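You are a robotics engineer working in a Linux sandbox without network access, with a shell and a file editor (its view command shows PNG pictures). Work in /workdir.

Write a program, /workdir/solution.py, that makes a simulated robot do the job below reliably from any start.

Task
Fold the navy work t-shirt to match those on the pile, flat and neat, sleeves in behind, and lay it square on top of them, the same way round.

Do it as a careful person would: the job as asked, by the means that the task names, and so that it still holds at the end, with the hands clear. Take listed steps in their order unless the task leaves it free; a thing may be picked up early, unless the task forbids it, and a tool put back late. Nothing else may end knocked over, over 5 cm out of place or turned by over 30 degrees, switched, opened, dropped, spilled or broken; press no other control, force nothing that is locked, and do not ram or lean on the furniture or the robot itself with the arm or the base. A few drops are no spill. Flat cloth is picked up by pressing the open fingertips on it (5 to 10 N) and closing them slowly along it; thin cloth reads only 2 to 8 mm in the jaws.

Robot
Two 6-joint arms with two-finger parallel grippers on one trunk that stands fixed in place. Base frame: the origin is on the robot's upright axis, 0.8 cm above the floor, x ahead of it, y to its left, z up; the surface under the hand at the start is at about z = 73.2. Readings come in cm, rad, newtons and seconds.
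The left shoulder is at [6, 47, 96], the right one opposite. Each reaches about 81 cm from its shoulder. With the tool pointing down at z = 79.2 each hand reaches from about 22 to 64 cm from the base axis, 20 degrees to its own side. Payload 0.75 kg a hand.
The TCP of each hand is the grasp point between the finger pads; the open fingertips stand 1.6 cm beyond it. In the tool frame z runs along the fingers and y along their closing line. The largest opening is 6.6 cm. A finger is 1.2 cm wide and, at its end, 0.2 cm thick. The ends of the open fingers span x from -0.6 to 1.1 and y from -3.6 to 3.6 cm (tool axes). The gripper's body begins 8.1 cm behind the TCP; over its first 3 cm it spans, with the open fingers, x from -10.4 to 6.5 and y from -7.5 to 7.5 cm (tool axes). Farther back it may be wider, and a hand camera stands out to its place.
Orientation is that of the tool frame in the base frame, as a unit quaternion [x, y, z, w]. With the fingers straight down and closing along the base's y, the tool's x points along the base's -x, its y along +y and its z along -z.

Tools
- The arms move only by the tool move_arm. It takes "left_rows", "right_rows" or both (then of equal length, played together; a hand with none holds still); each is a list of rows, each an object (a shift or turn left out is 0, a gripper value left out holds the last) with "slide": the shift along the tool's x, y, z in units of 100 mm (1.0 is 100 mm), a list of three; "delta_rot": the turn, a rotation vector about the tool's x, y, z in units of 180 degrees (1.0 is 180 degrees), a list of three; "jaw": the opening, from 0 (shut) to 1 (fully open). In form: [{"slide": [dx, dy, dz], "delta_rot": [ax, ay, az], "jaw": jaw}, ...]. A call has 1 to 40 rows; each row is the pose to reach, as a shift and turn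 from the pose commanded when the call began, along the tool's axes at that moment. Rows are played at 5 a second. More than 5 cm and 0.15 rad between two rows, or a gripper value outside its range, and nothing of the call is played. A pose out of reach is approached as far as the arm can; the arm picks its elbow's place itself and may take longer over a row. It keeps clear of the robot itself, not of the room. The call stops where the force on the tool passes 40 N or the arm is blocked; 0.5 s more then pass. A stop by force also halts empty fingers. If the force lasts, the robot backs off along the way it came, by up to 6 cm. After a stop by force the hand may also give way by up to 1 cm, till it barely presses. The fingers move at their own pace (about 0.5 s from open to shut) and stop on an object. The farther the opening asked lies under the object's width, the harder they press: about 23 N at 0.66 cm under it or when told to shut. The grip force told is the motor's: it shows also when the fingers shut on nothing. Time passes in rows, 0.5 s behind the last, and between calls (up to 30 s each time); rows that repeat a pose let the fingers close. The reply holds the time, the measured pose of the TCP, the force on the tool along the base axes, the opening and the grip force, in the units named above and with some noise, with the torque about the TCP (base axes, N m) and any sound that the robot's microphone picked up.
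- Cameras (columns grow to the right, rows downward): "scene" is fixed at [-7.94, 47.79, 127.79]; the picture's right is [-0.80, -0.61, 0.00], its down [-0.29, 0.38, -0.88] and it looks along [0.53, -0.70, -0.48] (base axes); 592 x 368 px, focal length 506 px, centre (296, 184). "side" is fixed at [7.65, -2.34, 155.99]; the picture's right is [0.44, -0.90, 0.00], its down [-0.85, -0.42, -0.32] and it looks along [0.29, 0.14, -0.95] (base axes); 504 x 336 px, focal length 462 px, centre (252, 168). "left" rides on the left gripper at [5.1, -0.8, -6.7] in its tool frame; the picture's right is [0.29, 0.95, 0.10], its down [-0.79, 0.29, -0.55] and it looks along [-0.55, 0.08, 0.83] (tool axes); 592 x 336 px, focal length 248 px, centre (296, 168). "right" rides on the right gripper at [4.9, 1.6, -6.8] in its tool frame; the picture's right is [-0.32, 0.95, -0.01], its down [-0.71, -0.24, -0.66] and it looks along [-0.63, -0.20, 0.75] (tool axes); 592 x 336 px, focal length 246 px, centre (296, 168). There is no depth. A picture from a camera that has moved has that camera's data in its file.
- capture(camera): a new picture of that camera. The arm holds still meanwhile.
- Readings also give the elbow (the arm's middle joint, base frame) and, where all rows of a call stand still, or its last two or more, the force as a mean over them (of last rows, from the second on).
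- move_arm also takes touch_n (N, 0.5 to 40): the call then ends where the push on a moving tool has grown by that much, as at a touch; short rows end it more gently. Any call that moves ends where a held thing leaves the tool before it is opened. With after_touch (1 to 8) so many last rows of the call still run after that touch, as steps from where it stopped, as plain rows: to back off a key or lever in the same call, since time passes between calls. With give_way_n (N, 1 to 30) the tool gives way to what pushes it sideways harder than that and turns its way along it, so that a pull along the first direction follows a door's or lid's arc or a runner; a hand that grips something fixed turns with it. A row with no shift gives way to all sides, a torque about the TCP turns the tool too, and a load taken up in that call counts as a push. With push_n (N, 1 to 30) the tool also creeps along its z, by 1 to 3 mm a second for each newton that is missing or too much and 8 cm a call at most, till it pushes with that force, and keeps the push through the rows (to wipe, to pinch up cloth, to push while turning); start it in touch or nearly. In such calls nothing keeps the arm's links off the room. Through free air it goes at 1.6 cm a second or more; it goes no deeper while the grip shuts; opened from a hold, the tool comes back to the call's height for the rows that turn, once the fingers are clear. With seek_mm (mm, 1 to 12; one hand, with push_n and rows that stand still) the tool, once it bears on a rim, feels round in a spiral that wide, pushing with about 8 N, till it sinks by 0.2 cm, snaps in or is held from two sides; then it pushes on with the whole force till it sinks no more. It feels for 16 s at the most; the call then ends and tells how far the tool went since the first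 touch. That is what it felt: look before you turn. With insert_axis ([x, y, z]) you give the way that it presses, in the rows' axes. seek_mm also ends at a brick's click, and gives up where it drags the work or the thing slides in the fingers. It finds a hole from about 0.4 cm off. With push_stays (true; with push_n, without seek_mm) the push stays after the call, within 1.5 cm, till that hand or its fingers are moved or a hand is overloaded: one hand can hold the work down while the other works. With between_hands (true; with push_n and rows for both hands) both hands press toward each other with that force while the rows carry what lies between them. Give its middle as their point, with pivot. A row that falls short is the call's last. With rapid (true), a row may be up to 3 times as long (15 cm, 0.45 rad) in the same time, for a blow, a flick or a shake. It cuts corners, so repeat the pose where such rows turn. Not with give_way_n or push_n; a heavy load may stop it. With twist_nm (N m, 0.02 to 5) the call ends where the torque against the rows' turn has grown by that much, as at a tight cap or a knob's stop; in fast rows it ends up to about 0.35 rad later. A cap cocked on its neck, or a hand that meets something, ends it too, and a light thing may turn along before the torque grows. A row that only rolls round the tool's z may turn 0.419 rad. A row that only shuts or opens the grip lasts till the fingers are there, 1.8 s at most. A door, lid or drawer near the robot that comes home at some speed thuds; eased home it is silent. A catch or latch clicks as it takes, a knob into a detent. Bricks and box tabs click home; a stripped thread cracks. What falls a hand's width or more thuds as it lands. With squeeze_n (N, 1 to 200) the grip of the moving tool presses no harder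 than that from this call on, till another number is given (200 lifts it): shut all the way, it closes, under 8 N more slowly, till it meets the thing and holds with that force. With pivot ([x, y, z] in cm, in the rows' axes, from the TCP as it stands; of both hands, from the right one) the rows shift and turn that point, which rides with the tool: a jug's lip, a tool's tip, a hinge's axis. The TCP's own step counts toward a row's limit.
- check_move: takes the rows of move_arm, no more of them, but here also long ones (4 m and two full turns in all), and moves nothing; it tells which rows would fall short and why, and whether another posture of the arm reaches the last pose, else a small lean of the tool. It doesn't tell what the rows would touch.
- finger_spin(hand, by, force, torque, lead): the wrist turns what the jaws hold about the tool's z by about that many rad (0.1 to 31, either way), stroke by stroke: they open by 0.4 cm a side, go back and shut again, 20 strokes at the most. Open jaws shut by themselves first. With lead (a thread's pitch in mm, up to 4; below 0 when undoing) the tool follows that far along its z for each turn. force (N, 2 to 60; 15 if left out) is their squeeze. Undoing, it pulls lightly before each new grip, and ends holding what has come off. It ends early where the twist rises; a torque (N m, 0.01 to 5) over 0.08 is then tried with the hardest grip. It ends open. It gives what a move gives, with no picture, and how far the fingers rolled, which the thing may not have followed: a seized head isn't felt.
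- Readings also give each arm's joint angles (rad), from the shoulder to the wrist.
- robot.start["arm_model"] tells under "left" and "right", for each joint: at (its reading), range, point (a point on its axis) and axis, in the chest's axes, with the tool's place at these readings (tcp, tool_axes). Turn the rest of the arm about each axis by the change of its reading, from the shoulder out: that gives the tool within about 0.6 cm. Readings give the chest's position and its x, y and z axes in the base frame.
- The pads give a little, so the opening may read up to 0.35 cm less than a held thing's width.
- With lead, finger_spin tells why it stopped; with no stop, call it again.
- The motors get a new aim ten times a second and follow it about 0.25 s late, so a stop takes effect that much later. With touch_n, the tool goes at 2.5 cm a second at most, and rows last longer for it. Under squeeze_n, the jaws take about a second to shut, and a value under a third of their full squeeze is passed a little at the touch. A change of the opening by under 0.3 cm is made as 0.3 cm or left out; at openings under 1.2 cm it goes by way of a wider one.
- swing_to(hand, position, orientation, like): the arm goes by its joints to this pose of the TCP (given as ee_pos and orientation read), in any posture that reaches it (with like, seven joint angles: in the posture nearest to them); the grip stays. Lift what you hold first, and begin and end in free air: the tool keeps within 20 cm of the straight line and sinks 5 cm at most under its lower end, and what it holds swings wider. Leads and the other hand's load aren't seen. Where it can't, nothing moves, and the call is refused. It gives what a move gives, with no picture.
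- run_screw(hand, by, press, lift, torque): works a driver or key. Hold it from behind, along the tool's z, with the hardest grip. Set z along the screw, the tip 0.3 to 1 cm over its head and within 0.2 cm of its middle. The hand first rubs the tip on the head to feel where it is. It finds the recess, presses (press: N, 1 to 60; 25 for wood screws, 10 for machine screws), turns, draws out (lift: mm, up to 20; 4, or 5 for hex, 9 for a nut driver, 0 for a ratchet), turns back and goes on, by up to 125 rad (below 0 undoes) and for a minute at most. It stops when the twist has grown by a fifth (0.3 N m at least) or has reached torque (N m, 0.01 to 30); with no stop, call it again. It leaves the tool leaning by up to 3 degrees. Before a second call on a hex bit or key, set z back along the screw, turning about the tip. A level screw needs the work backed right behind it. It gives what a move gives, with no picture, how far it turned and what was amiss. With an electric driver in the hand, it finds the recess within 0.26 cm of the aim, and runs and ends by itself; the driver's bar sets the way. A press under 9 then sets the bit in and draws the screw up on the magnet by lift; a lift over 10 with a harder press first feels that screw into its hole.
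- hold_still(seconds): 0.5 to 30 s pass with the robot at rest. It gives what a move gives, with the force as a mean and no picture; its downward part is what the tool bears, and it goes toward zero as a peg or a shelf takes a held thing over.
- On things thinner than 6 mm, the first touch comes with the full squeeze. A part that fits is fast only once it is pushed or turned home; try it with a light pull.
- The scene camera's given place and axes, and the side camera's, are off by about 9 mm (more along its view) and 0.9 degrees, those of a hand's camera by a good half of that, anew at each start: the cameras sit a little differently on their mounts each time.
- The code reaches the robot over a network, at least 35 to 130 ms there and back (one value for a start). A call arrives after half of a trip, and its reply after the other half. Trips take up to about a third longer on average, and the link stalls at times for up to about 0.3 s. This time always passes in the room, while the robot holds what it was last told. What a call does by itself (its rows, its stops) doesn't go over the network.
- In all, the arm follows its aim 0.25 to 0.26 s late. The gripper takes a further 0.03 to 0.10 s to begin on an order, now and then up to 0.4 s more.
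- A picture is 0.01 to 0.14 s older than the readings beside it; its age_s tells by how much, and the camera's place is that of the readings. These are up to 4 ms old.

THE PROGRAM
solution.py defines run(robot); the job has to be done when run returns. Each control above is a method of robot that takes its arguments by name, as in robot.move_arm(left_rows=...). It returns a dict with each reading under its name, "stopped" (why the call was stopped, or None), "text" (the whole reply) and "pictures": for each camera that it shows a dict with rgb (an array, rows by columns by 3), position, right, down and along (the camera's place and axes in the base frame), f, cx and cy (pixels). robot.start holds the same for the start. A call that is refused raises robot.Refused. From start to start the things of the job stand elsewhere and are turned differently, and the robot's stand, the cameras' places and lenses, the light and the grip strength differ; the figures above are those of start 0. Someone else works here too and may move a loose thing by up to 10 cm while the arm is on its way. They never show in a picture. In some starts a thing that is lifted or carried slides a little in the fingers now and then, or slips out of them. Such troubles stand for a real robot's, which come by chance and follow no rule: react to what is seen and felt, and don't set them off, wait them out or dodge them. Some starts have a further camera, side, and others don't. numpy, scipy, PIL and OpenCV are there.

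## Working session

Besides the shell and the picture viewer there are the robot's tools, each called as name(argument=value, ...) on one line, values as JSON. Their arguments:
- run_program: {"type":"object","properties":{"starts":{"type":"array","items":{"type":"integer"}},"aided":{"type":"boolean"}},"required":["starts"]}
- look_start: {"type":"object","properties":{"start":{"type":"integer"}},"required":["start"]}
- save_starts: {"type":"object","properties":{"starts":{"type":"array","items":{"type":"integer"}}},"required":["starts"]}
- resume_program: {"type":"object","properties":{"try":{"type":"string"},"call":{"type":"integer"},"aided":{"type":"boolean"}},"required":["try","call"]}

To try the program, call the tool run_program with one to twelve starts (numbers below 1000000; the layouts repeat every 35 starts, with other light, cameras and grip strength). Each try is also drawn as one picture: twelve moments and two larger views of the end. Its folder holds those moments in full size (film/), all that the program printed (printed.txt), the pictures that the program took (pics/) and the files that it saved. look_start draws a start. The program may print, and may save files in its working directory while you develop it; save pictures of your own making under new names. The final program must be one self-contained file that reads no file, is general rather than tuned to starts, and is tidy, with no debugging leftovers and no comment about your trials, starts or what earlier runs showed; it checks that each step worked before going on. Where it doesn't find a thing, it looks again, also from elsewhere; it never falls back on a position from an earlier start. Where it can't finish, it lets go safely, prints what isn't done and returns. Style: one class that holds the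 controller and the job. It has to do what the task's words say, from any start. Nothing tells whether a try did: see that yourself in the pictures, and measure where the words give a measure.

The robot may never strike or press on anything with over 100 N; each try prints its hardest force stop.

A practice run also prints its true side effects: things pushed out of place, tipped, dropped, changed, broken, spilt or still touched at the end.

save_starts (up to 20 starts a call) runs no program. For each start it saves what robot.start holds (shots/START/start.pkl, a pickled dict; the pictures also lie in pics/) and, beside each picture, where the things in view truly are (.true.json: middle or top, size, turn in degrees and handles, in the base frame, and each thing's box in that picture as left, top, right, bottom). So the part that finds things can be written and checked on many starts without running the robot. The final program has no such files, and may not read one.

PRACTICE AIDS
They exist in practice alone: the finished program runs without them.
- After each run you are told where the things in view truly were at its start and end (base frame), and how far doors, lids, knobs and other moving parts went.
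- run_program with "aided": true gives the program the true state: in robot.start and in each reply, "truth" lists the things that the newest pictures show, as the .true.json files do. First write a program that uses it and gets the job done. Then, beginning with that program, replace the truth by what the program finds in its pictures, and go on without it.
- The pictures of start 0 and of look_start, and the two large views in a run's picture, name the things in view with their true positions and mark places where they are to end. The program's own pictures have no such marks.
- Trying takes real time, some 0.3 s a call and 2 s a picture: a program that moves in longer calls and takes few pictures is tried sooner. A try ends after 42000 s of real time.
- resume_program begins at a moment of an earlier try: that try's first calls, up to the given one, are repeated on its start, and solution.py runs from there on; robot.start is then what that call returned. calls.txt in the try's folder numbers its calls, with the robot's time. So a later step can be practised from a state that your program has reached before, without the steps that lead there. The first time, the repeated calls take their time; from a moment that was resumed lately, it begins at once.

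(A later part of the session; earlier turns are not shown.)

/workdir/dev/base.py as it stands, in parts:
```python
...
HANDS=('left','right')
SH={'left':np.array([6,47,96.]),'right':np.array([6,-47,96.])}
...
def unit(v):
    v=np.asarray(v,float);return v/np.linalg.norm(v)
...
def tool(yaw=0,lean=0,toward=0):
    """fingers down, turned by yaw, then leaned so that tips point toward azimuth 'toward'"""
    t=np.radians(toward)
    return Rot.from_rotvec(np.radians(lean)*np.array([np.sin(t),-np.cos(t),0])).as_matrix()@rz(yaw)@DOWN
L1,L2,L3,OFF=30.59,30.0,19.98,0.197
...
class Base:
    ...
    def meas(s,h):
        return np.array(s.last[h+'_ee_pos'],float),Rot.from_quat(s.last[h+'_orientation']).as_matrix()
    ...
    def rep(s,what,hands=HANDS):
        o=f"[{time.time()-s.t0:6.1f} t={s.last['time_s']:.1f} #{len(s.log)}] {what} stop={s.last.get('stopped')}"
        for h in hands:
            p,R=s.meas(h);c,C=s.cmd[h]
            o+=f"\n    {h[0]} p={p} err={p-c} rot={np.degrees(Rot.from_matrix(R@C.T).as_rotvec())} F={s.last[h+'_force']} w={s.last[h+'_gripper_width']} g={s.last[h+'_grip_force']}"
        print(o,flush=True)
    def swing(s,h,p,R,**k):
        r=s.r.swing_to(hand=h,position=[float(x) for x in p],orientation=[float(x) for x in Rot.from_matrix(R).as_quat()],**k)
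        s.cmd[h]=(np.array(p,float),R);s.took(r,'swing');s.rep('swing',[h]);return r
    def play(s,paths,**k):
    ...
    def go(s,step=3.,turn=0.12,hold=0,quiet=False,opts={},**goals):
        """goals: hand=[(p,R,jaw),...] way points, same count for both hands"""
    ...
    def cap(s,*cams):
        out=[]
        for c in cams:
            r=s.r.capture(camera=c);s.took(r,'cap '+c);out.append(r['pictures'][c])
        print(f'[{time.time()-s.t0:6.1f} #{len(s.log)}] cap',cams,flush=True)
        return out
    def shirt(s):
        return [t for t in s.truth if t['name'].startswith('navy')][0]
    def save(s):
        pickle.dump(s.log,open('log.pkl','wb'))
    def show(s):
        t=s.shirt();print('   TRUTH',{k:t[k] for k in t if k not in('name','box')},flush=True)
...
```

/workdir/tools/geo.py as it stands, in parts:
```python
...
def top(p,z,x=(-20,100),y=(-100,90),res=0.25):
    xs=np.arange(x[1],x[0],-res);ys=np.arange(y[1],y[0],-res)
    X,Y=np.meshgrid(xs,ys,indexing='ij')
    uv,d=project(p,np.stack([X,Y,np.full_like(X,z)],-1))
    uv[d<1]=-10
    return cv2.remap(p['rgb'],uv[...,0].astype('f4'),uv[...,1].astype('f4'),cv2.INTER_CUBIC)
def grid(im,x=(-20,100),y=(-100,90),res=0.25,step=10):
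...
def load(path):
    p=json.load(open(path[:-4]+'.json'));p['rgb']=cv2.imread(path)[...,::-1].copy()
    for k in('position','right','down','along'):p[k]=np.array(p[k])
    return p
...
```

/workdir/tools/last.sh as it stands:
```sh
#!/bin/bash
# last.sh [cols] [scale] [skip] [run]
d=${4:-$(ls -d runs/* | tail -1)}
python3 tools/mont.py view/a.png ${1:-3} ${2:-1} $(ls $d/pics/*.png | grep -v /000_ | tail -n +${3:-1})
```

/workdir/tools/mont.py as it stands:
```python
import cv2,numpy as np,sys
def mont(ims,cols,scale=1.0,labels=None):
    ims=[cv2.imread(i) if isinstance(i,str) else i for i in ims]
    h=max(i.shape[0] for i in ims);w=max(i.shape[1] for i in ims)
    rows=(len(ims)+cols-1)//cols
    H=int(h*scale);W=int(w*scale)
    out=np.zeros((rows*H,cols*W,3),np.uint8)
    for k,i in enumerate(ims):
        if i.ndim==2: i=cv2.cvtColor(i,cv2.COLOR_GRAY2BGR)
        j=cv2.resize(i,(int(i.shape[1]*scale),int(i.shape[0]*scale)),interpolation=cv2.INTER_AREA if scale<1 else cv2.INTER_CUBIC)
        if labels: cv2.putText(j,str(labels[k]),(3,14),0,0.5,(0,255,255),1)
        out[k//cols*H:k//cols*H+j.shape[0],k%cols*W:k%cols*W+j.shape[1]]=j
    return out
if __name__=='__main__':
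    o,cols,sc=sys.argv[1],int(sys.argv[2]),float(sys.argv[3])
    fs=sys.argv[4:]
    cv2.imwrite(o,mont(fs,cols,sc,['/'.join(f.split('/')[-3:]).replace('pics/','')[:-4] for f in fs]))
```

run_program(starts=[9,8,10,28], aided=true)

```text
start 9: the program ran to its end; ended at 28 s after 30 calls; force stops 0; side effects: none; picture: runs/007_start9/film.png
truly, at the start (base frame, cm): navy work t-shirt middle [41.7, 12.8, 74.9], its own corners (two of the hem, then the upper outer ends) [[34.5, -5.5, 73.4], [22.4, 21.6, 73.6], [40.2, 37.0, 73.7], [50.4, -4.1, 75.6]], the middle of its top edge [52.8, 20.8, 74.0], 32% lying open; folded work t-shirt middle [52.0, -32.7, 76.1], turned -82.0 degrees; folded work t-shirt middle [52.5, -33.0, 74.1], turned -84.0 degrees
truly, at the end (base frame, cm): navy work t-shirt middle [41.7, 12.8, 74.9], its own corners (two of the hem, then the upper outer ends) [[34.5, -5.5, 73.4], [22.4, 21.6, 73.6], [40.2, 37.0, 73.7], [50.4, -4.1, 75.6]], the middle of its top edge [52.8, 20.8, 74.0], 32% lying open; folded work t-shirt middle [52.0, -32.7, 76.1], turned -82.0 degrees; folded work t-shirt middle [52.5, -33.0, 74.1], turned -84.0 degrees
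0.8 , -0.57],
       [ 0.98, -0.15, -0.12],
       [ 0.01, -0.58,  0.81]]))
[   1.2 t=1.8 #1] swing stop=None
    r p=[ 30.33 -44.84 114.68] err=[ 0.33  0.16 -0.32] rot=[-0.11  0.57 -0.11] F=[3.1, 0.7, 2.7] w=6.61 g=0.1
[   1.6 #2] cap ('right',)
[   2.4 t=3.2 #3] swing stop=None
    l p=[ 30.06  44.82 114.17] err=[ 0.06 -0.18 -0.83] rot=[ 0.23  1.83 -0.11] F=[-0.3, -1.4, -2.1] w=6.61 g=0.0
[   3.4 #6] cap ('left', 'side', 'scene')
[   4.6 t=5.4 #7] go stop=None
    l p=[ 35.1   35.17 117.37] err=[ 0.1   0.17 -0.63] rot=[0.48 1.16 0.48] F=[-2.2, 2.1, -2.5] w=6.61 g=0.0
[   5.0 #8] cap ('left',)
[   6.1 t=7.3 #9] go stop=None
    l p=[ 42.15  30.27 115.3 ] err=[ 0.15  0.27 -0.7 ] rot=[0.73 1.05 0.65] F=[-4.6, 1.8, -3.4] w=6.61 g=0.0
[   6.4 #10] cap ('left',)
[   7.3 t=8.8 #11] go stop=None
    l p=[ 41.92  20.02 105.14] err=[-0.08  0.02 -0.86] rot=[ 0.61  1.36 -0.39] F=[-4.5, 3.3, -2.7] w=6.61 g=0.1
[   7.8 #12] cap ('left',)
[   9.6 t=12.0 #13] go stop=None
    l p=[ 34.43  11.97 104.53] err=[ 0.43 -0.03 -1.47] rot=[ 1.83  1.32 -0.13] F=[4.6, -5.6, 3.0] w=6.61 g=0.0
[  10.0 #14] cap ('left',)
[  10.8 t=13.3 #15] go stop=None
    l p=[39.69  8.19 93.81] err=[-0.31  0.19 -1.19] rot=[1.64 0.62 0.06] F=[-6.8, 6.6, -0.9] w=6.61 g=0.0
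[  11.2 #16] cap ('left',)
[  12.5 t=15.6 #17] go stop=None
    l p=[ 42.    40.06 108.66] err=[ 0.    0.06 -1.34] rot=[0.39 2.38 0.3 ] F=[0.7, 0.3, -2.3] w=6.61 g=0.0
[  13.0 #18] cap ('left',)
[  14.1 t=17.6 #19] go stop=None
    r p=[ 34.91 -35.13 117.28] err=[-0.09 -0.13 -0.72] rot=[-0.54  1.02 -0.69] F=[-3.8, -0.7, -3.5] w=6.61 g=0.1
[  14.5 #20] cap ('right',)
[  15.6 t=19.5 #21] go stop=None
    r p=[ 42.07 -30.11 115.22] err=[ 0.07 -0.11 -0.78] rot=[-0.73  1.22 -0.81] F=[-4.5, -1.7, -5.1] w=6.61 g=0.0
[  16.0 #22] cap ('right',)
[  16.9 t=21.1 #23] go stop=None
    r p=[ 42.04 -20.05 105.21] err=[ 0.04 -0.05 -0.79] rot=[-0.77  1.34  0.23] F=[-4.5, -4.1, -3.5] w=6.61 g=0.0
[  17.5 #24] cap ('right',)
[  19.4 t=24.3 #25] go stop=None
    r p=[ 34.43 -11.92 104.43] err=[ 0.43  0.08 -1.57] rot=[-1.48  1.44  0.19] F=[6.5, 5.7, 1.9] w=6.61 g=0.1
[  19.8 #26] cap ('right',)
[  20.6 t=25.6 #27] go stop=None
    r p=[39.55 -8.08 93.84] err=[-0.45 -0.08 -1.16] rot=[-1.53  0.62 -0.08] F=[-6.0, -5.6, -2.1] w=6.61 g=0.1
[  20.9 #28] cap ('right',)
[  22.4 t=27.9 #29] go stop=None
    r p=[ 42.1  -39.72 108.34] err=[ 0.1   0.28 -1.66] rot=[-0.51  2.61 -0.39] F=[-0.2, 0.3, -2.4] w=6.61 g=0.0
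[  23.0 #30] cap ('right',)
1799023087.840142

start 8: the program ran to its end; ended at 28 s after 30 calls; force stops 0; side effects: none; picture: runs/007_start8/film.png
truly, at the start (base frame, cm): navy work t-shirt middle [42.5, -7.3, 75.4], its own corners (two of the hem, then the upper outer ends) [[26.3, -18.4, 73.9], [31.5, 10.8, 74.1], [54.9, 13.5, 74.1], [40.2, -26.3, 76.1]], the middle of its top edge [56.2, -7.0, 74.5], 32% lying open
truly, at the end (base frame, cm): navy work t-shirt middle [42.5, -7.3, 75.4], its own corners (two of the hem, then the upper outer ends) [[26.3, -18.4, 73.9], [31.5, 10.8, 74.1], [54.9, 13.5, 74.1], [40.2, -26.3, 76.1]], the middle of its top edge [56.2, -7.0, 74.5], 32% lying open; folded work t-shirt middle [51.4, -47.4, 76.6], turned -81.0 degrees; folded work t-shirt middle [51.7, -47.9, 74.6], turned -84.0 degrees; punch comb middle [57.7, 57.9, 77.3], turned -96.0 degrees
.83, -0.52],
       [ 0.98, -0.16, -0.12],
       [ 0.02, -0.54,  0.84]]))
[   1.1 t=1.7 #1] swing stop=None
    r p=[ 30.26 -44.88 114.67] err=[ 0.26  0.12 -0.33] rot=[-0.23  0.8   0.  ] F=[2.7, 1.6, 1.8] w=6.59 g=0.0
[   1.6 #2] cap ('right',)
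[   2.7 t=3.6 #3] swing stop=None
    l p=[ 30.28  44.84 114.68] err=[ 0.28 -0.16 -0.32] rot=[ 0.23  0.69 -0.11] F=[3.9, -0.4, 1.9] w=6.59 g=0.0
[   3.7 #6] cap ('left', 'side', 'scene')
[   4.8 t=5.6 #7] go stop=None
    l p=[ 34.89  35.19 117.25] err=[-0.11  0.19 -0.75] rot=[0.59 1.12 0.48] F=[-2.7, 1.9, -2.8] w=6.59 g=0.1
[   5.2 #8] cap ('left',)
[   6.5 t=7.7 #9] go stop=None
    l p=[ 42.09  30.09 115.24] err=[ 0.09  0.09 -0.76] rot=[0.57 1.22 0.65] F=[-5.1, 2.5, -4.4] w=6.59 g=0.0
[   6.9 #10] cap ('left',)
[   7.8 t=9.3 #11] go stop=None
    l p=[ 41.91  20.14 105.18] err=[-0.09  0.14 -0.82] rot=[ 0.69  1.26 -0.24] F=[-3.8, 2.8, -1.5] w=6.59 g=0.1
[   8.3 #12] cap ('left',)
[  10.1 t=12.4 #13] go stop=None
    l p=[ 34.45  12.04 104.59] err=[ 0.45  0.04 -1.41] rot=[ 1.38  1.32 -0.07] F=[4.8, -5.3, 3.2] w=6.59 g=0.1
[  10.6 #14] cap ('left',)
[  11.3 t=13.7 #15] go stop=None
    l p=[39.56  8.   94.22] err=[-0.44  0.   -0.78] rot=[1.55 0.73 0.19] F=[-6.8, 6.0, -2.9] w=6.59 g=0.1
[  11.7 #16] cap ('left',)
[  13.1 t=16.1 #17] go stop=None
    l p=[ 41.96  39.8  108.59] err=[-0.04 -0.2  -1.41] rot=[0.7  2.49 0.02] F=[0.3, -0.4, -1.4] w=6.59 g=0.0
[  13.6 #18] cap ('left',)
[  14.7 t=18.0 #19] go stop=None
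    r p=[ 34.86 -35.23 117.3 ] err=[-0.14 -0.23 -0.7 ] rot=[-0.68  1.33 -0.59] F=[-3.5, -0.9, -4.0] w=6.59 g=0.0
[  15.1 #20] cap ('right',)
[  16.2 t=19.9 #21] go stop=None
    r p=[ 42.01 -30.21 115.29] err=[ 0.01 -0.21 -0.71] rot=[-0.57  1.38 -0.65] F=[-6.0, -2.7, -4.2] w=6.59 g=0.0
[  16.6 #22] cap ('right',)
[  17.4 t=21.3 #23] go stop=None
    r p=[ 41.77 -20.21 105.28] err=[-0.23 -0.21 -0.72] rot=[-0.77  1.36  0.39] F=[-5.3, -3.4, -2.8] w=6.59 g=0.0
[  17.9 #24] cap ('right',)
[  19.7 t=24.4 #25] go stop=None
    r p=[ 34.4  -11.88 104.62] err=[ 0.4   0.12 -1.38] rot=[-1.51  1.1  -0.03] F=[5.5, 5.4, 2.3] w=6.59 g=0.1
[  20.1 #26] cap ('right',)
[  20.8 t=25.6 #27] go stop=None
    r p=[39.52 -8.31 93.97] err=[-0.48 -0.31 -1.03] rot=[-1.19  0.87 -0.14] F=[-7.0, -6.1, -1.3] w=6.59 g=0.0
[  21.2 #28] cap ('right',)
[  22.5 t=27.9 #29] go stop=None
    r p=[ 42.24 -39.85 108.5 ] err=[ 0.24  0.15 -1.5 ] rot=[-0.42  2.38 -0.52] F=[-0.7, -0.8, -1.8] w=6.59 g=0.1
[  23.0 #30] cap ('right',)
1799023086.9791775

start 10: the program ran to its end; ended at 27 s after 30 calls; force stops 0; side effects: none; picture: runs/007_start10/film.png
truly, at the start (base frame, cm): navy work t-shirt middle [48.0, 0.9, 74.8], its own corners (two of the hem, then the upper outer ends) [[30.6, -8.3, 73.3], [39.1, 20.2, 73.5], [62.7, 20.2, 73.6], [43.6, -17.6, 75.5]], the middle of its top edge [61.6, -0.3, 73.9], 31% lying open; folded work t-shirt middle [53.2, -44.4, 76.0], turned -94.0 degrees; folded work t-shirt middle [53.7, -45.6, 74.0], turned -96.0 degrees
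truly, at the end (base frame, cm): navy work t-shirt middle [48.0, 0.9, 74.8], its own corners (two of the hem, then the upper outer ends) [[30.6, -8.3, 73.3], [39.1, 20.2, 73.5], [62.7, 20.2, 73.6], [43.6, -17.6, 75.5]], the middle of its top edge [61.6, -0.3, 73.9], 31% lying open; folded work t-shirt middle [53.2, -44.4, 76.0], turned -94.0 degrees; folded work t-shirt middle [53.7, -45.6, 74.0], turned -96.0 degrees; punch comb middle [57.7, 62.2, 76.7], turned -91.0 degrees; punch comb middle [57.8, 67.0, 76.8], turned -91.0 degrees
-0.75, -0.62],
       [ 0.97, -0.15, -0.2 ],
       [ 0.06, -0.65,  0.76]]))
[   0.9 t=1.5 #1] swing stop=None
    r p=[ 30.32 -44.78 114.59] err=[ 0.32  0.22 -0.41] rot=[-0.11  0.92  0.23] F=[2.4, 0.1, 2.6] w=6.61 g=0.0
[   1.4 #2] cap ('right',)
[   2.5 t=3.2 #3] swing stop=None
    l p=[ 30.36  44.83 114.65] err=[ 0.36 -0.17 -0.35] rot=[0.11 0.8  0.  ] F=[3.2, -0.9, 2.0] w=6.61 g=0.1
[   3.6 #6] cap ('left', 'side', 'scene')
[   4.7 t=5.2 #7] go stop=None
    l p=[ 34.85  35.2  117.34] err=[-0.15  0.2  -0.66] rot=[0.39 0.95 0.69] F=[-3.0, 1.7, -4.0] w=6.61 g=0.0
[   5.1 #8] cap ('left',)
[   6.2 t=7.0 #9] go stop=None
    l p=[ 42.12  30.24 115.15] err=[ 0.12  0.24 -0.85] rot=[0.49 1.3  0.81] F=[-5.1, 1.7, -4.6] w=6.61 g=0.1
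[   6.5 #10] cap ('left',)
[   7.4 t=8.4 #11] go stop=None
    l p=[ 41.85  20.1  105.25] err=[-0.15  0.1  -0.75] rot=[ 0.61  1.22 -0.57] F=[-4.9, 4.5, -2.3] w=6.61 g=0.1
[   8.0 #12] cap ('left',)
[   9.8 t=11.4 #13] go stop=None
    l p=[ 34.4   12.   104.55] err=[ 0.4   0.   -1.45] rot=[1.62 1.21 0.02] F=[5.3, -4.7, 1.9] w=6.61 g=0.1
[  10.1 #14] cap ('left',)
[  10.9 t=12.7 #15] go stop=None
    l p=[39.56  8.42 94.07] err=[-0.44  0.42 -0.93] rot=[ 1.37  0.73 -0.13] F=[-6.5, 6.0, -2.0] w=6.61 g=0.1
[  11.3 #16] cap ('left',)
[  12.8 t=15.1 #17] go stop=None
    l p=[ 42.    39.88 108.42] err=[ 0.   -0.12 -1.58] rot=[0.5  2.38 0.28] F=[-0.5, -0.2, -2.1] w=6.61 g=0.0
[  13.3 #18] cap ('left',)
[  14.5 t=17.0 #19] go stop=None
    r p=[ 34.98 -35.24 117.28] err=[-0.02 -0.24 -0.72] rot=[-0.46  0.8  -0.95] F=[-3.2, -2.4, -3.1] w=6.61 g=0.0
[  14.8 #20] cap ('right',)
[  15.9 t=18.9 #21] go stop=None
    r p=[ 42.12 -30.2  115.18] err=[ 0.12 -0.2  -0.82] rot=[-0.49  0.97 -0.97] F=[-5.0, -1.7, -3.4] w=6.61 g=0.0
[  16.3 #22] cap ('right',)
[  17.2 t=20.3 #23] go stop=None
    r p=[ 41.79 -20.2  105.3 ] err=[-0.21 -0.2  -0.7 ] rot=[-0.78  1.35  0.31] F=[-4.1, -3.9, -2.6] w=6.61 g=0.1
[  17.6 #24] cap ('right',)
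[  19.4 t=23.3 #25] go stop=None
    r p=[ 34.41 -12.02 104.52] err=[ 0.41 -0.02 -1.48] rot=[-1.46  1.1   0.31] F=[5.7, 5.1, 2.4] w=6.61 g=0.1
[  19.8 #26] cap ('right',)
[  20.5 t=24.6 #27] go stop=None
    r p=[39.57 -8.07 94.24] err=[-0.43 -0.07 -0.76] rot=[-1.41  0.87 -0.1 ] F=[-6.8, -6.7, -1.7] w=6.61 g=0.0
[  20.8 #28] cap ('right',)
[  22.2 t=26.8 #29] go stop=None
    r p=[ 42.09 -39.92 108.28] err=[ 0.09  0.08 -1.72] rot=[-0.29  2.49 -0.42] F=[-0.5, -0.1, -2.1] w=6.61 g=0.1
[  22.7 #30] cap ('right',)
1799023088.7031732

start 28: the program ran to its end; ended at 27 s after 30 calls; force stops 0; side effects: none; picture: runs/007_start28/film.png
truly, at the start (base frame, cm): navy work t-shirt middle [46.7, -12.2, 75.8], its own corners (two of the hem, then the upper outer ends) [[33.5, -26.8, 74.2], [31.8, 2.8, 74.5], [53.9, 11.0, 74.5], [48.9, -31.2, 76.5]], the middle of its top edge [59.9, -8.7, 74.9], 31% lying open; folded work t-shirt middle [52.9, -52.0, 77.0], turned -70.0 degrees; folded work t-shirt middle [53.2, -53.1, 74.9], turned -73.0 degrees
truly, at the end (base frame, cm): navy work t-shirt middle [46.7, -12.2, 75.8], its own corners (two of the hem, then the upper outer ends) [[33.5, -26.8, 74.2], [31.8, 2.8, 74.5], [53.9, 11.0, 74.5], [48.9, -31.2, 76.5]], the middle of its top edge [59.9, -8.7, 74.9], 31% lying open; folded work t-shirt middle [52.9, -52.0, 77.0], turned -70.0 degrees; folded work t-shirt middle [53.2, -53.1, 74.9], turned -73.0 degrees; punch comb middle [61.0, 56.0, 77.6], turned -91.0 degrees; punch comb middle [61.1, 60.8, 77.7], turned -91.0 degrees
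.36, -0.7 , -0.62],
       [ 0.93, -0.29, -0.22],
       [-0.02, -0.66,  0.75]]))
[   0.8 t=1.2 #1] swing stop=None
    r p=[ 30.29 -44.85 114.63] err=[ 0.29  0.15 -0.37] rot=[0.   0.46 0.11] F=[3.2, 0.7, 1.6] w=6.59 g=0.0
[   1.3 #2] cap ('right',)
[   2.4 t=3.2 #3] swing stop=None
    l p=[ 30.29  44.84 114.61] err=[ 0.29 -0.16 -0.39] rot=[0.23 0.8  0.11] F=[3.0, -1.9, 2.5] w=6.59 g=0.0
[   3.5 #6] cap ('left', 'side', 'scene')
[   4.6 t=5.2 #7] go stop=None
    l p=[ 34.89  35.2  117.41] err=[-0.11  0.2  -0.59] rot=[0.18 1.04 0.69] F=[-3.0, 1.0, -3.3] w=6.59 g=0.1
[   5.0 #8] cap ('left',)
[   6.0 t=7.0 #9] go stop=None
    l p=[ 42.04  30.2  115.27] err=[ 0.04  0.2  -0.73] rot=[0.57 0.89 0.65] F=[-4.2, 2.0, -3.0] w=6.59 g=0.1
[   6.5 #10] cap ('left',)
[   7.3 t=8.4 #11] go stop=None
    l p=[ 41.96  20.14 105.19] err=[-0.04  0.14 -0.81] rot=[ 0.44  1.21 -0.49] F=[-4.0, 3.9, -1.5] w=6.59 g=0.1
[   7.8 #12] cap ('left',)
[   9.7 t=11.5 #13] go stop=None
    l p=[ 34.4   11.99 104.41] err=[ 0.4  -0.01 -1.59] rot=[ 1.58  1.21 -0.32] F=[4.8, -5.1, 2.0] w=6.59 g=0.0
[  10.0 #14] cap ('left',)
[  10.8 t=12.7 #15] go stop=None
    l p=[39.68  8.1  94.04] err=[-0.32  0.1  -0.96] rot=[1.41 0.87 0.1 ] F=[-5.9, 4.7, -1.1] w=6.59 g=0.0
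[  11.1 #16] cap ('left',)
[  12.4 t=15.0 #17] go stop=None
    l p=[ 42.2   39.82 108.66] err=[ 0.2  -0.18 -1.34] rot=[0.4  2.38 0.41] F=[0.8, -1.3, -1.7] w=6.59 g=0.0
[  12.9 #18] cap ('left',)
[  14.1 t=16.9 #19] go stop=None
    r p=[ 34.97 -35.11 117.34] err=[-0.03 -0.11 -0.66] rot=[-0.48  1.16 -0.84] F=[-2.7, -1.3, -3.1] w=6.59 g=0.0
[  14.4 #20] cap ('right',)
[  15.5 t=18.8 #21] go stop=None
    r p=[ 42.04 -30.17 115.18] err=[ 0.04 -0.17 -0.82] rot=[-0.49  1.13 -0.97] F=[-5.0, -2.1, -4.0] w=6.59 g=0.0
[  16.0 #22] cap ('right',)
[  16.9 t=20.2 #23] go stop=None
    r p=[ 41.84 -20.01 105.19] err=[-0.16 -0.01 -0.81] rot=[-0.77  1.16  0.09] F=[-5.2, -4.3, -3.0] w=6.59 g=0.0
[  17.3 #24] cap ('right',)
[  19.2 t=23.3 #25] go stop=None
    r p=[ 34.41 -11.97 104.48] err=[ 0.41  0.03 -1.52] rot=[-1.58  1.44  0.32] F=[5.5, 5.3, 2.4] w=6.59 g=0.0
[  19.5 #26] cap ('right',)
[  20.2 t=24.5 #27] go stop=None
    r p=[39.69 -8.13 94.03] err=[-0.31 -0.13 -0.97] rot=[-1.21  0.73 -0.25] F=[-6.8, -5.0, -1.6] w=6.59 g=0.0
[  20.6 #28] cap ('right',)
[  22.0 t=26.8 #29] go stop=None
    r p=[ 42.17 -39.88 108.58] err=[ 0.17  0.12 -1.42] rot=[-0.6   2.25 -0.15] F=[0.1, -0.4, -1.9] w=6.59 g=0.1
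[  22.6 #30] cap ('right',)
1799023088.9332616
```

```bash
cd /workdir; for d in $(ls -d runs/* | tail -4); do echo $d; head -1 $d/printed.txt; tail -1 $d/printed.txt; done; tools/last.sh 3 1 1 $(ls -d runs/* | tail -4 | head -1)
```

```text
runs/007_start10
1799023065.9716988
1799023088.7031732
runs/007_start28
1799023066.3278995
1799023088.9332616
runs/007_start8
1799023063.957448
1799023086.9791775
runs/007_start9
1799023064.8020208
1799023087.840142
```

View /workdir/view/a.png

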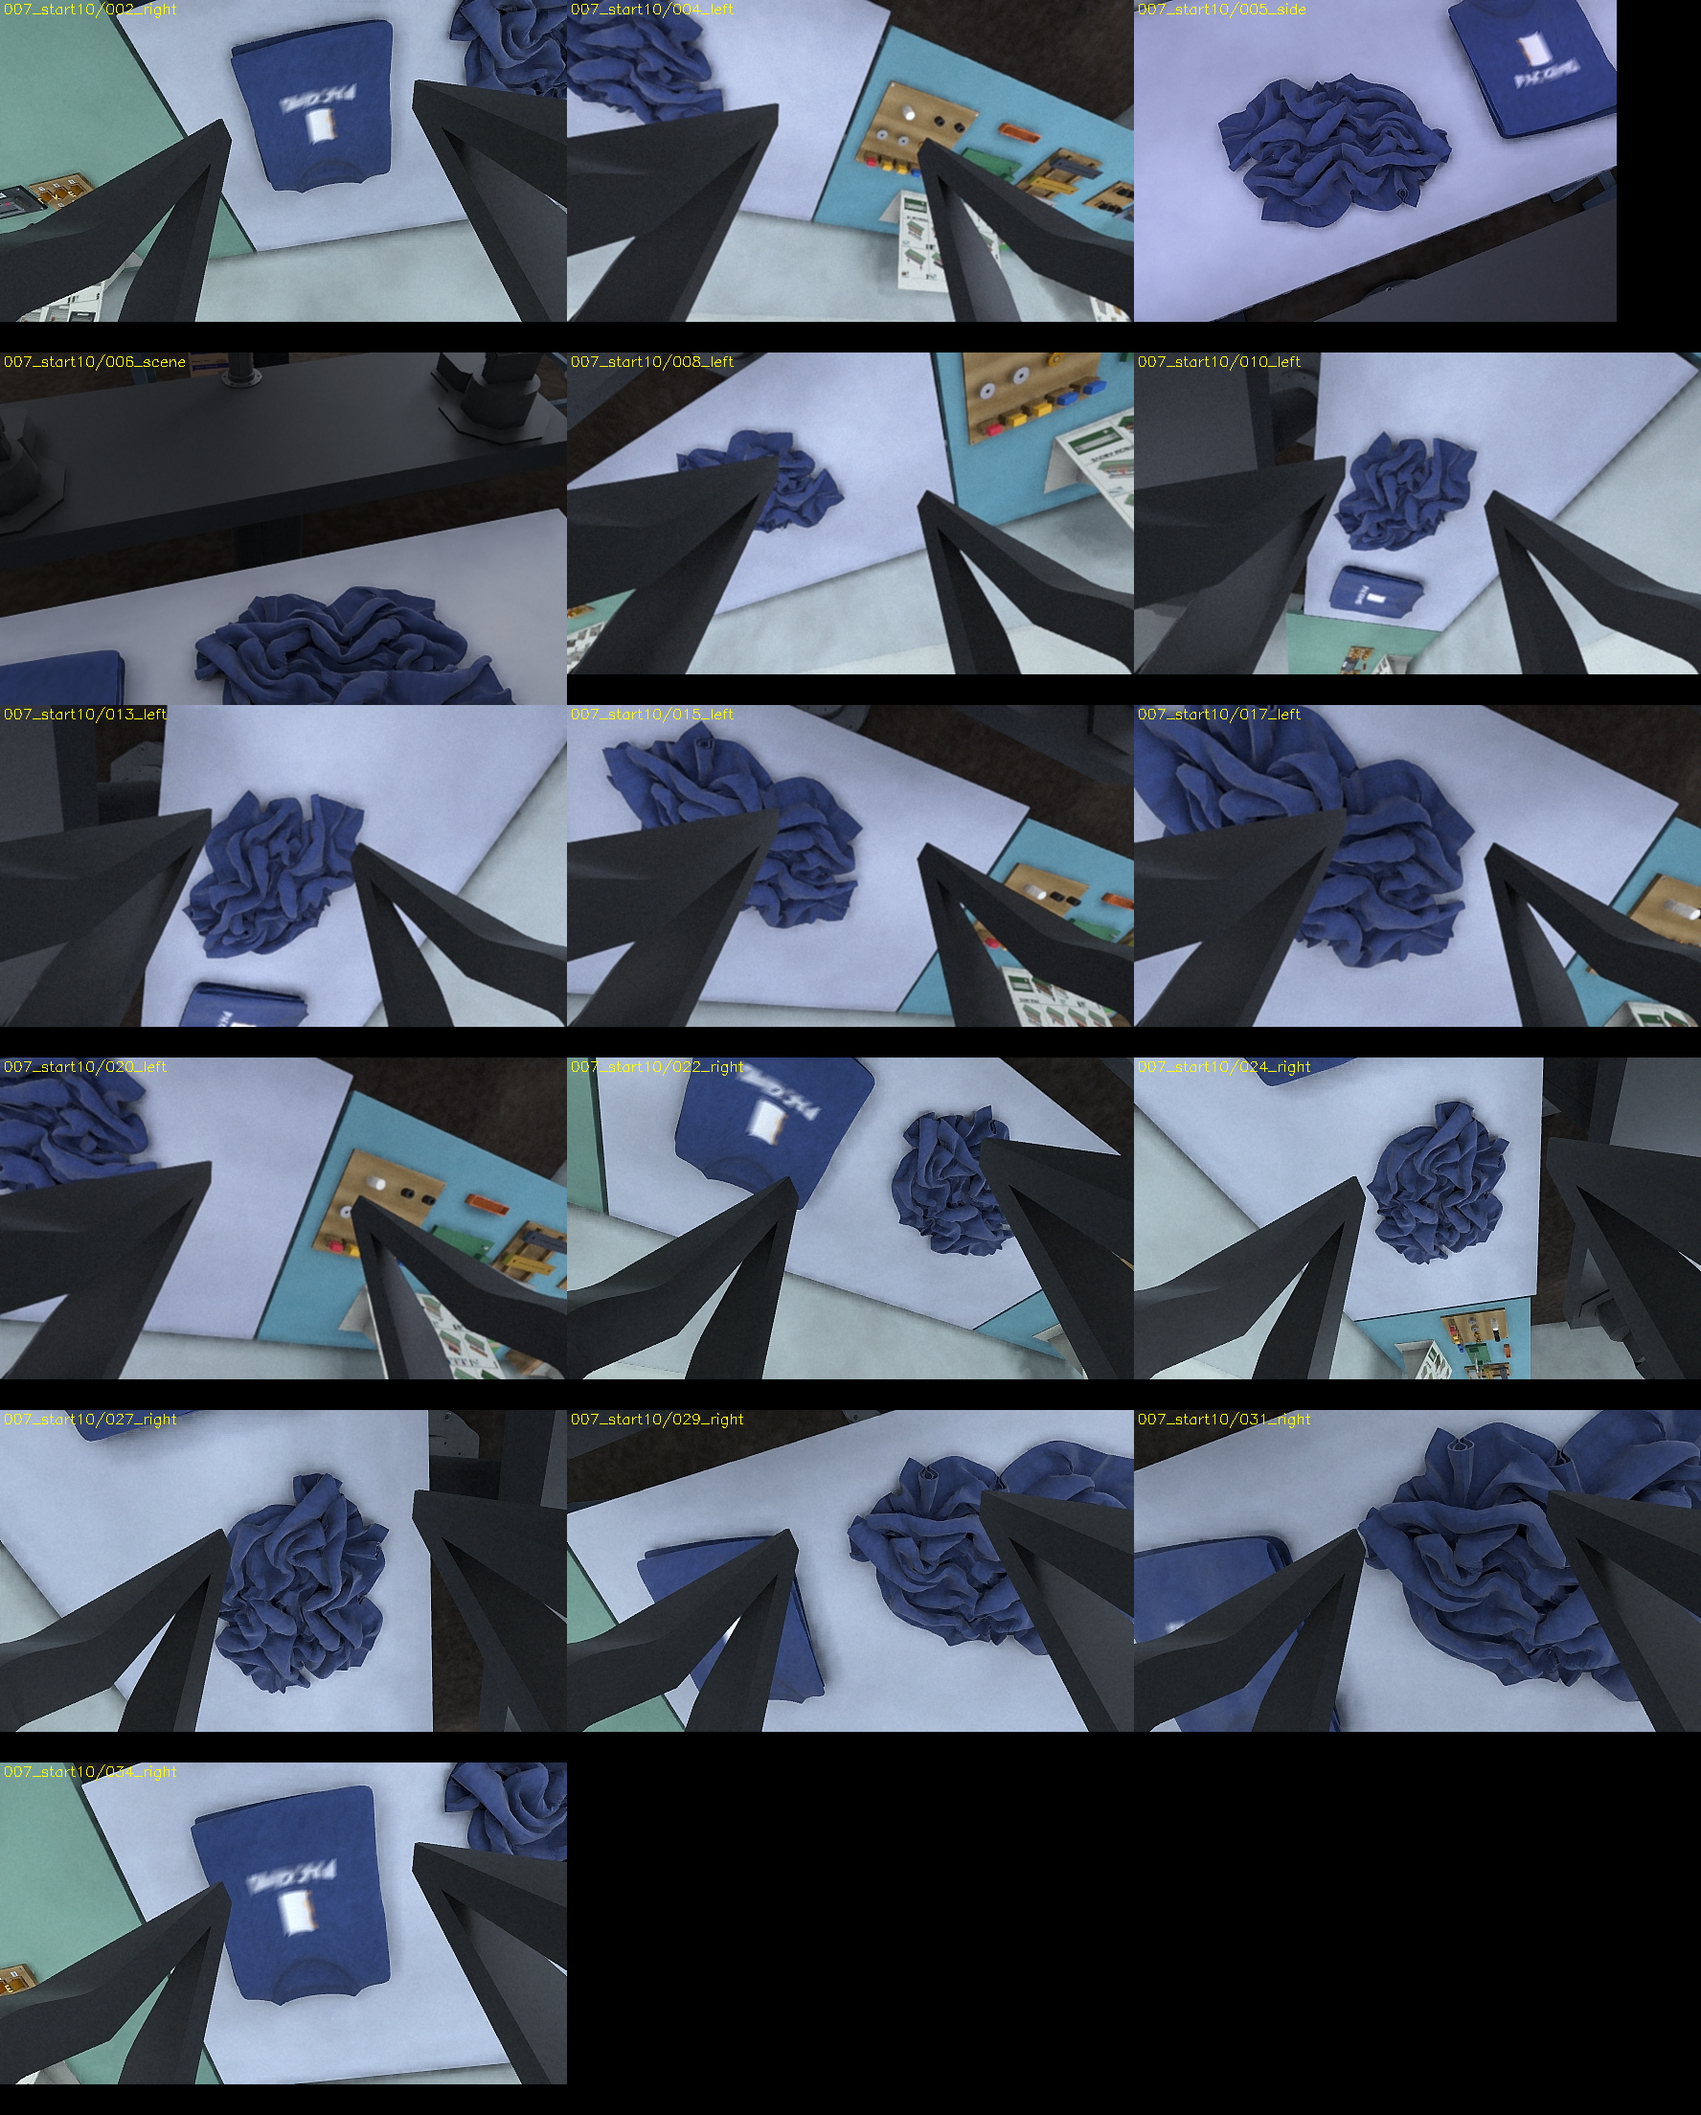

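```bash
cd /workdir; python3 - <<'E'
import sys;sys.path.insert(0,'tools')
from geo import *
from mont import mont
ims=[];lab=[]
for st in (10,9):
  d=f'runs/007_start{st}'
  log=pickle.load(open(d+'/log.pkl','rb'))
  T={}
  for w,r,c in log:
    for t in r.get('truth',[]):T[(t['name'],tuple(t['centre']))]=t
  sh=[t for t in T.values() if t['name'][0]=='n'][0];z=sh['centre'][2]-1.7
  X=(10,95);Y=(-70,65)
  fs=[f for f in sorted(glob.glob(d+'/pics/*.png')) if '000_' not in f]
  for k in (0,2,5,7,11,13):
    f=fs[k]
    im=grid(top(load(f),z,X,Y),X,Y)
    px=lambda p:(int((Y[1]-p[1])*4),int((X[1]-p[0])*4))
    for c in sh['own_corners']+[sh['neck']]: cv2.circle(im,px(c),3,(255,255,0),-1)
    for t in T.values():
        if t['name'][0]=='f':
            a=np.radians(t['yaw']);u=np.array([np.cos(a),np.sin(a)]);v=np.array([-u[1],u[0]])
            cv2.polylines(im,[np.array([px(t['centre'][:2]+u*14.3*i+v*18.6*j) for i,j in((1,1),(1,-1),(-1,-1),(-1,1))])],True,(0,255,0))
    ims.append(im[...,::-1]);lab.append('       '+f[-14:])
cv2.imwrite('view/a.png',mont(ims,3,1,lab))
E
```

```text
(no output)
```

View /workdir/view/a.png

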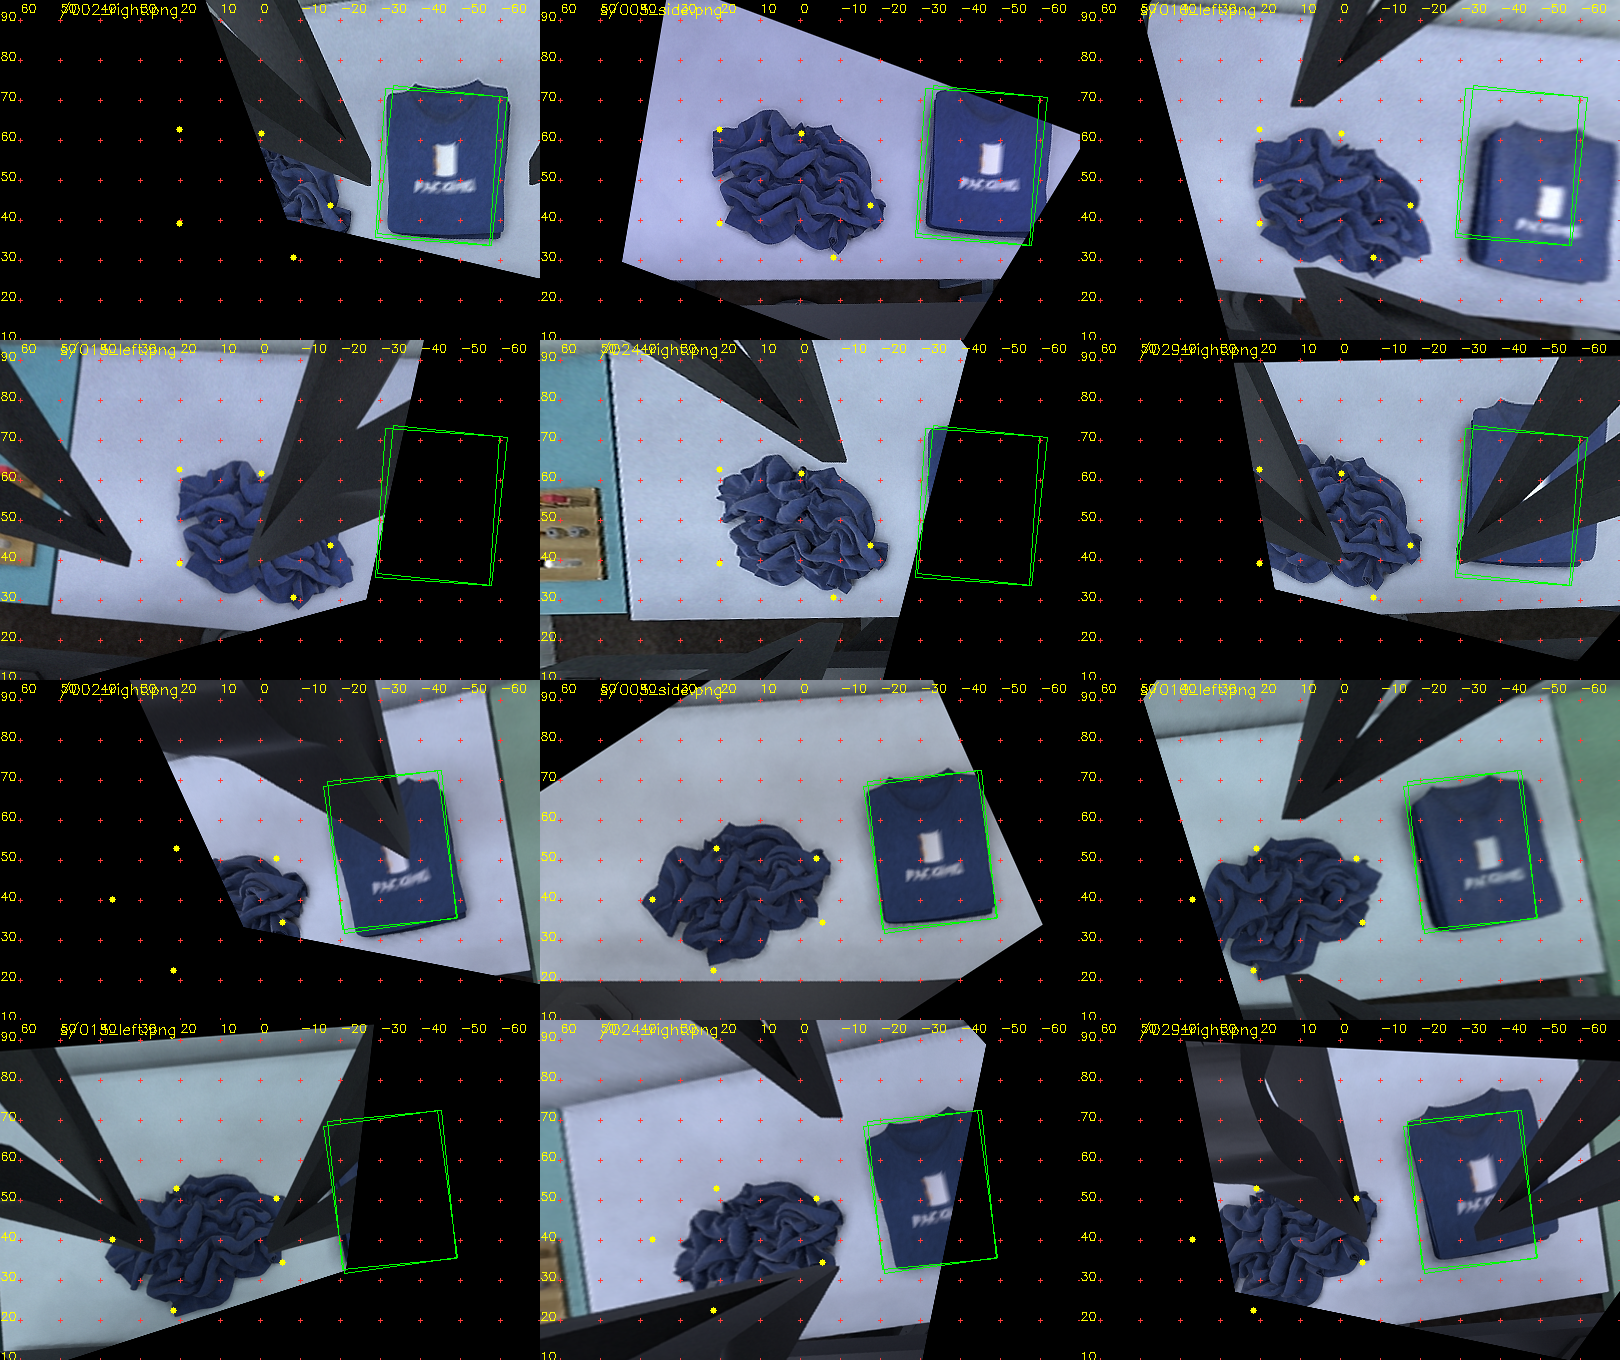

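```bash
cd /workdir
cat > dev/base2.py <<'E'
LOG=open('log.txt','w')
_print=print
def print(*a,**k): _print(*a,file=LOG,flush=True)
START=int(os.getcwd().split('start')[-1].split('_')[0]) if 'start' in os.getcwd() else -1
def azim(h,p): return np.degrees(np.arctan2(p[1]-SH[h][1],p[0]-SH[h][0]))
def need(h,tip,toward=None,dmax=58.):
    toward=azim(h,tip) if toward is None else toward
    best=None
    for lean in np.arange(0,130,1.):
        t=np.radians(toward);l=np.radians(lean)
        z=np.array([np.sin(l)*np.cos(t),np.sin(l)*np.sin(t),-np.cos(l)])
        d=np.linalg.norm(np.asarray(tip,float)-(L3+1.6)*z-SH[h])
        if d<=dmax: return lean
        if best is None or d<best[0]: best=(d,lean)
    print('  !! cannot reach',h,tip,best)
    return best[1]
class B2(Base):
    def __init__(s,robot):
        super().__init__(robot)
        s.yaw={}
        for h in HANDS:
            R=s.cmd[h][1];a=np.cross(R[:,2],[0,0,-1]);n=np.linalg.norm(a)
            U=Rot.from_rotvec(a/max(n,1e-9)*np.arctan2(n,-R[2,2])).as_matrix()@R
            s.yaw[h]=np.degrees(np.arctan2(-U[1,0],-U[0,0]))
    def tip(s,h,meas=False):
        p,R=s.meas(h) if meas else s.cmd[h];return p+1.6*R[:,2]
    def pose(s,h,tip,yaw,minlean=0):
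        R=tool(yaw,max(minlean,need(h,tip)),azim(h,tip));return np.asarray(tip,float)-1.6*R[:,2],R
    def tips(s,step=3.,hold=0,jaw=None,opts={},turn=0.14,minlean=0,**g):
        """hand=[(x,y,z[,yaw]),...]"""
        out={h:[] for h in g}
        cur={h:np.r_[s.tip(h),s.yaw[h]] for h in g}
        for i in range(len(next(iter(g.values())))):
            nxt={h:np.r_[g[h][i],cur[h][3]][:4] for h in g}
            n=max(1,int(max(np.linalg.norm((nxt[h]-cur[h])[:3]) for h in g)/(3*step)+0.99))
            for h in g:
                for t in np.arange(1,n+1)/n:
                    w=cur[h]+t*(nxt[h]-cur[h]);out[h].append(s.pose(h,w[:3],w[3],minlean)+(jaw,))
            cur=nxt
        for h in g: s.yaw[h]=cur[h][3]
        return s.go(step=step,hold=hold,opts=opts,turn=turn,**out)
    def grab(s,zt,open_=0.6,press=0.35,n=5,hover=8,**g):
        """hand=(xy,yaw): closing line horizontal, leaning about it if need be"""
        P={}
        for h,(xy,yaw) in g.items():
            tw=yaw if np.cos(np.radians(yaw-azim(h,xy)))>0 else yaw+180
            R=tool(yaw,max(need(h,[xy[0],xy[1],zt+d],tw) for d in(0,hover)),tw)
            low=max(R[2,0]*-1.1,R[2,0]*0.6)
            P[h]=(np.array([xy[0],xy[1],zt+low])-1.6*R[:,2],R);s.yaw[h]=yaw
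        up=lambda d:np.array([0,0,d])
        s.go(**{h:[(p+up(hover),R,open_),(p+up(2),R,open_)] for h,(p,R) in P.items()},step=4.5,turn=0.14)
        s.play({h:[(p+up(0.9),R,None),(p+up(0.25-press),R,None)]+[(p+up(0.25-press+0.03*(i%2*2-1)),R,open_*max(0,1-(i+1)/n)) for i in range(n+2)] for h,(p,R) in P.items()})
        s.rep('grab',list(g))
    def drop(s,*hands,open_=0.5,up=6):
        s.play({h:[(s.cmd[h][0]+[0,0,d],s.cmd[h][1],open_) for d in(0.05,0.1,0.5,2,4,up)] for h in hands});s.rep('drop',hands)
    def park(s,*hands):
        s.tips(step=4.8,jaw=1,**{h:[(35,42 if h=='left' else -42,105,0)] for h in hands or HANDS})
    def see(s,*c):
        s.cap(*(c or ('side',)));s.show()
E
cat > dev/e4.py <<'E'
def run(robot):
    b=B2(robot)
    t=b.shirt();zt=t['centre'][2]-1.7
    c=np.array(t['own_corners']);m=np.array(t['centre']);b.show()
    g=[p+1.8*unit((m-p)*[1,1,0]) for p in c]
    b.swing('right',[35,-20,95],tool());b.swing('left',[35,30,95],tool());b.yaw=dict(left=0,right=0)
    if START in (9,5):
        b.grab(zt,left=(g[1],0),right=(g[0],0))
        b.tips(left=[(32,28,95,0),(45,28,148,0)],right=[(32,-12,95,0),(45,-19,148,0)],step=4);b.see('side','scene')
        if START==9:   # along x
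            b.tips(left=[(55,28,135),(66,30,112),(20,32,zt+6),(20,32,zt+1.5)],right=[(55,-19,135),(66,-17,112),(20,-15,zt+6),(20,-15,zt+1.5)],step=4)
        else:          # sideways, hem to the left
            b.tips(left=[(52,14,138,30),(58,0,118,45),(70,40,zt+8,70),(70,40,zt+1.5,70)],right=[(24,-23,138,30),(22,-29,118,45),(26,22,zt+8,70),(26,22,zt+1.5,70)],step=4)
        b.see();b.drop('left','right');b.park();b.see('side','scene')
    else:
        b.grab(zt,left=(g[2],-60),right=(g[3],60))
        y=10
        b.tips(left=[(40,y+30,95),(40,y+38,110)],right=[(40,y-30,95),(40,y-38,110)],step=4);b.see('side','scene')
        if START==30:
            b.tips(left=[(36,y+38,146)],right=[(36,y-38,146)],step=4);b.see('side','scene')
            b.tips(left=[(24,y+38,140),(64,y+38,zt+12),(66,y+38,zt+5)],right=[(24,y-38,140),(64,y-38,zt+12),(66,y-38,zt+5)],step=4)
        else:
            b.tips(left=[(24,y+38,100),(24,y+38,85),(62,y+38,zt+5)],right=[(24,y-38,100),(24,y-38,85),(62,y-38,zt+5)],step=4)
        b.see();b.drop('left','right');b.park();b.see('side','scene')
    b.save()
E
cat dev/base.py dev/base2.py dev/e4.py > solution.py
```

```text
(no output)
```

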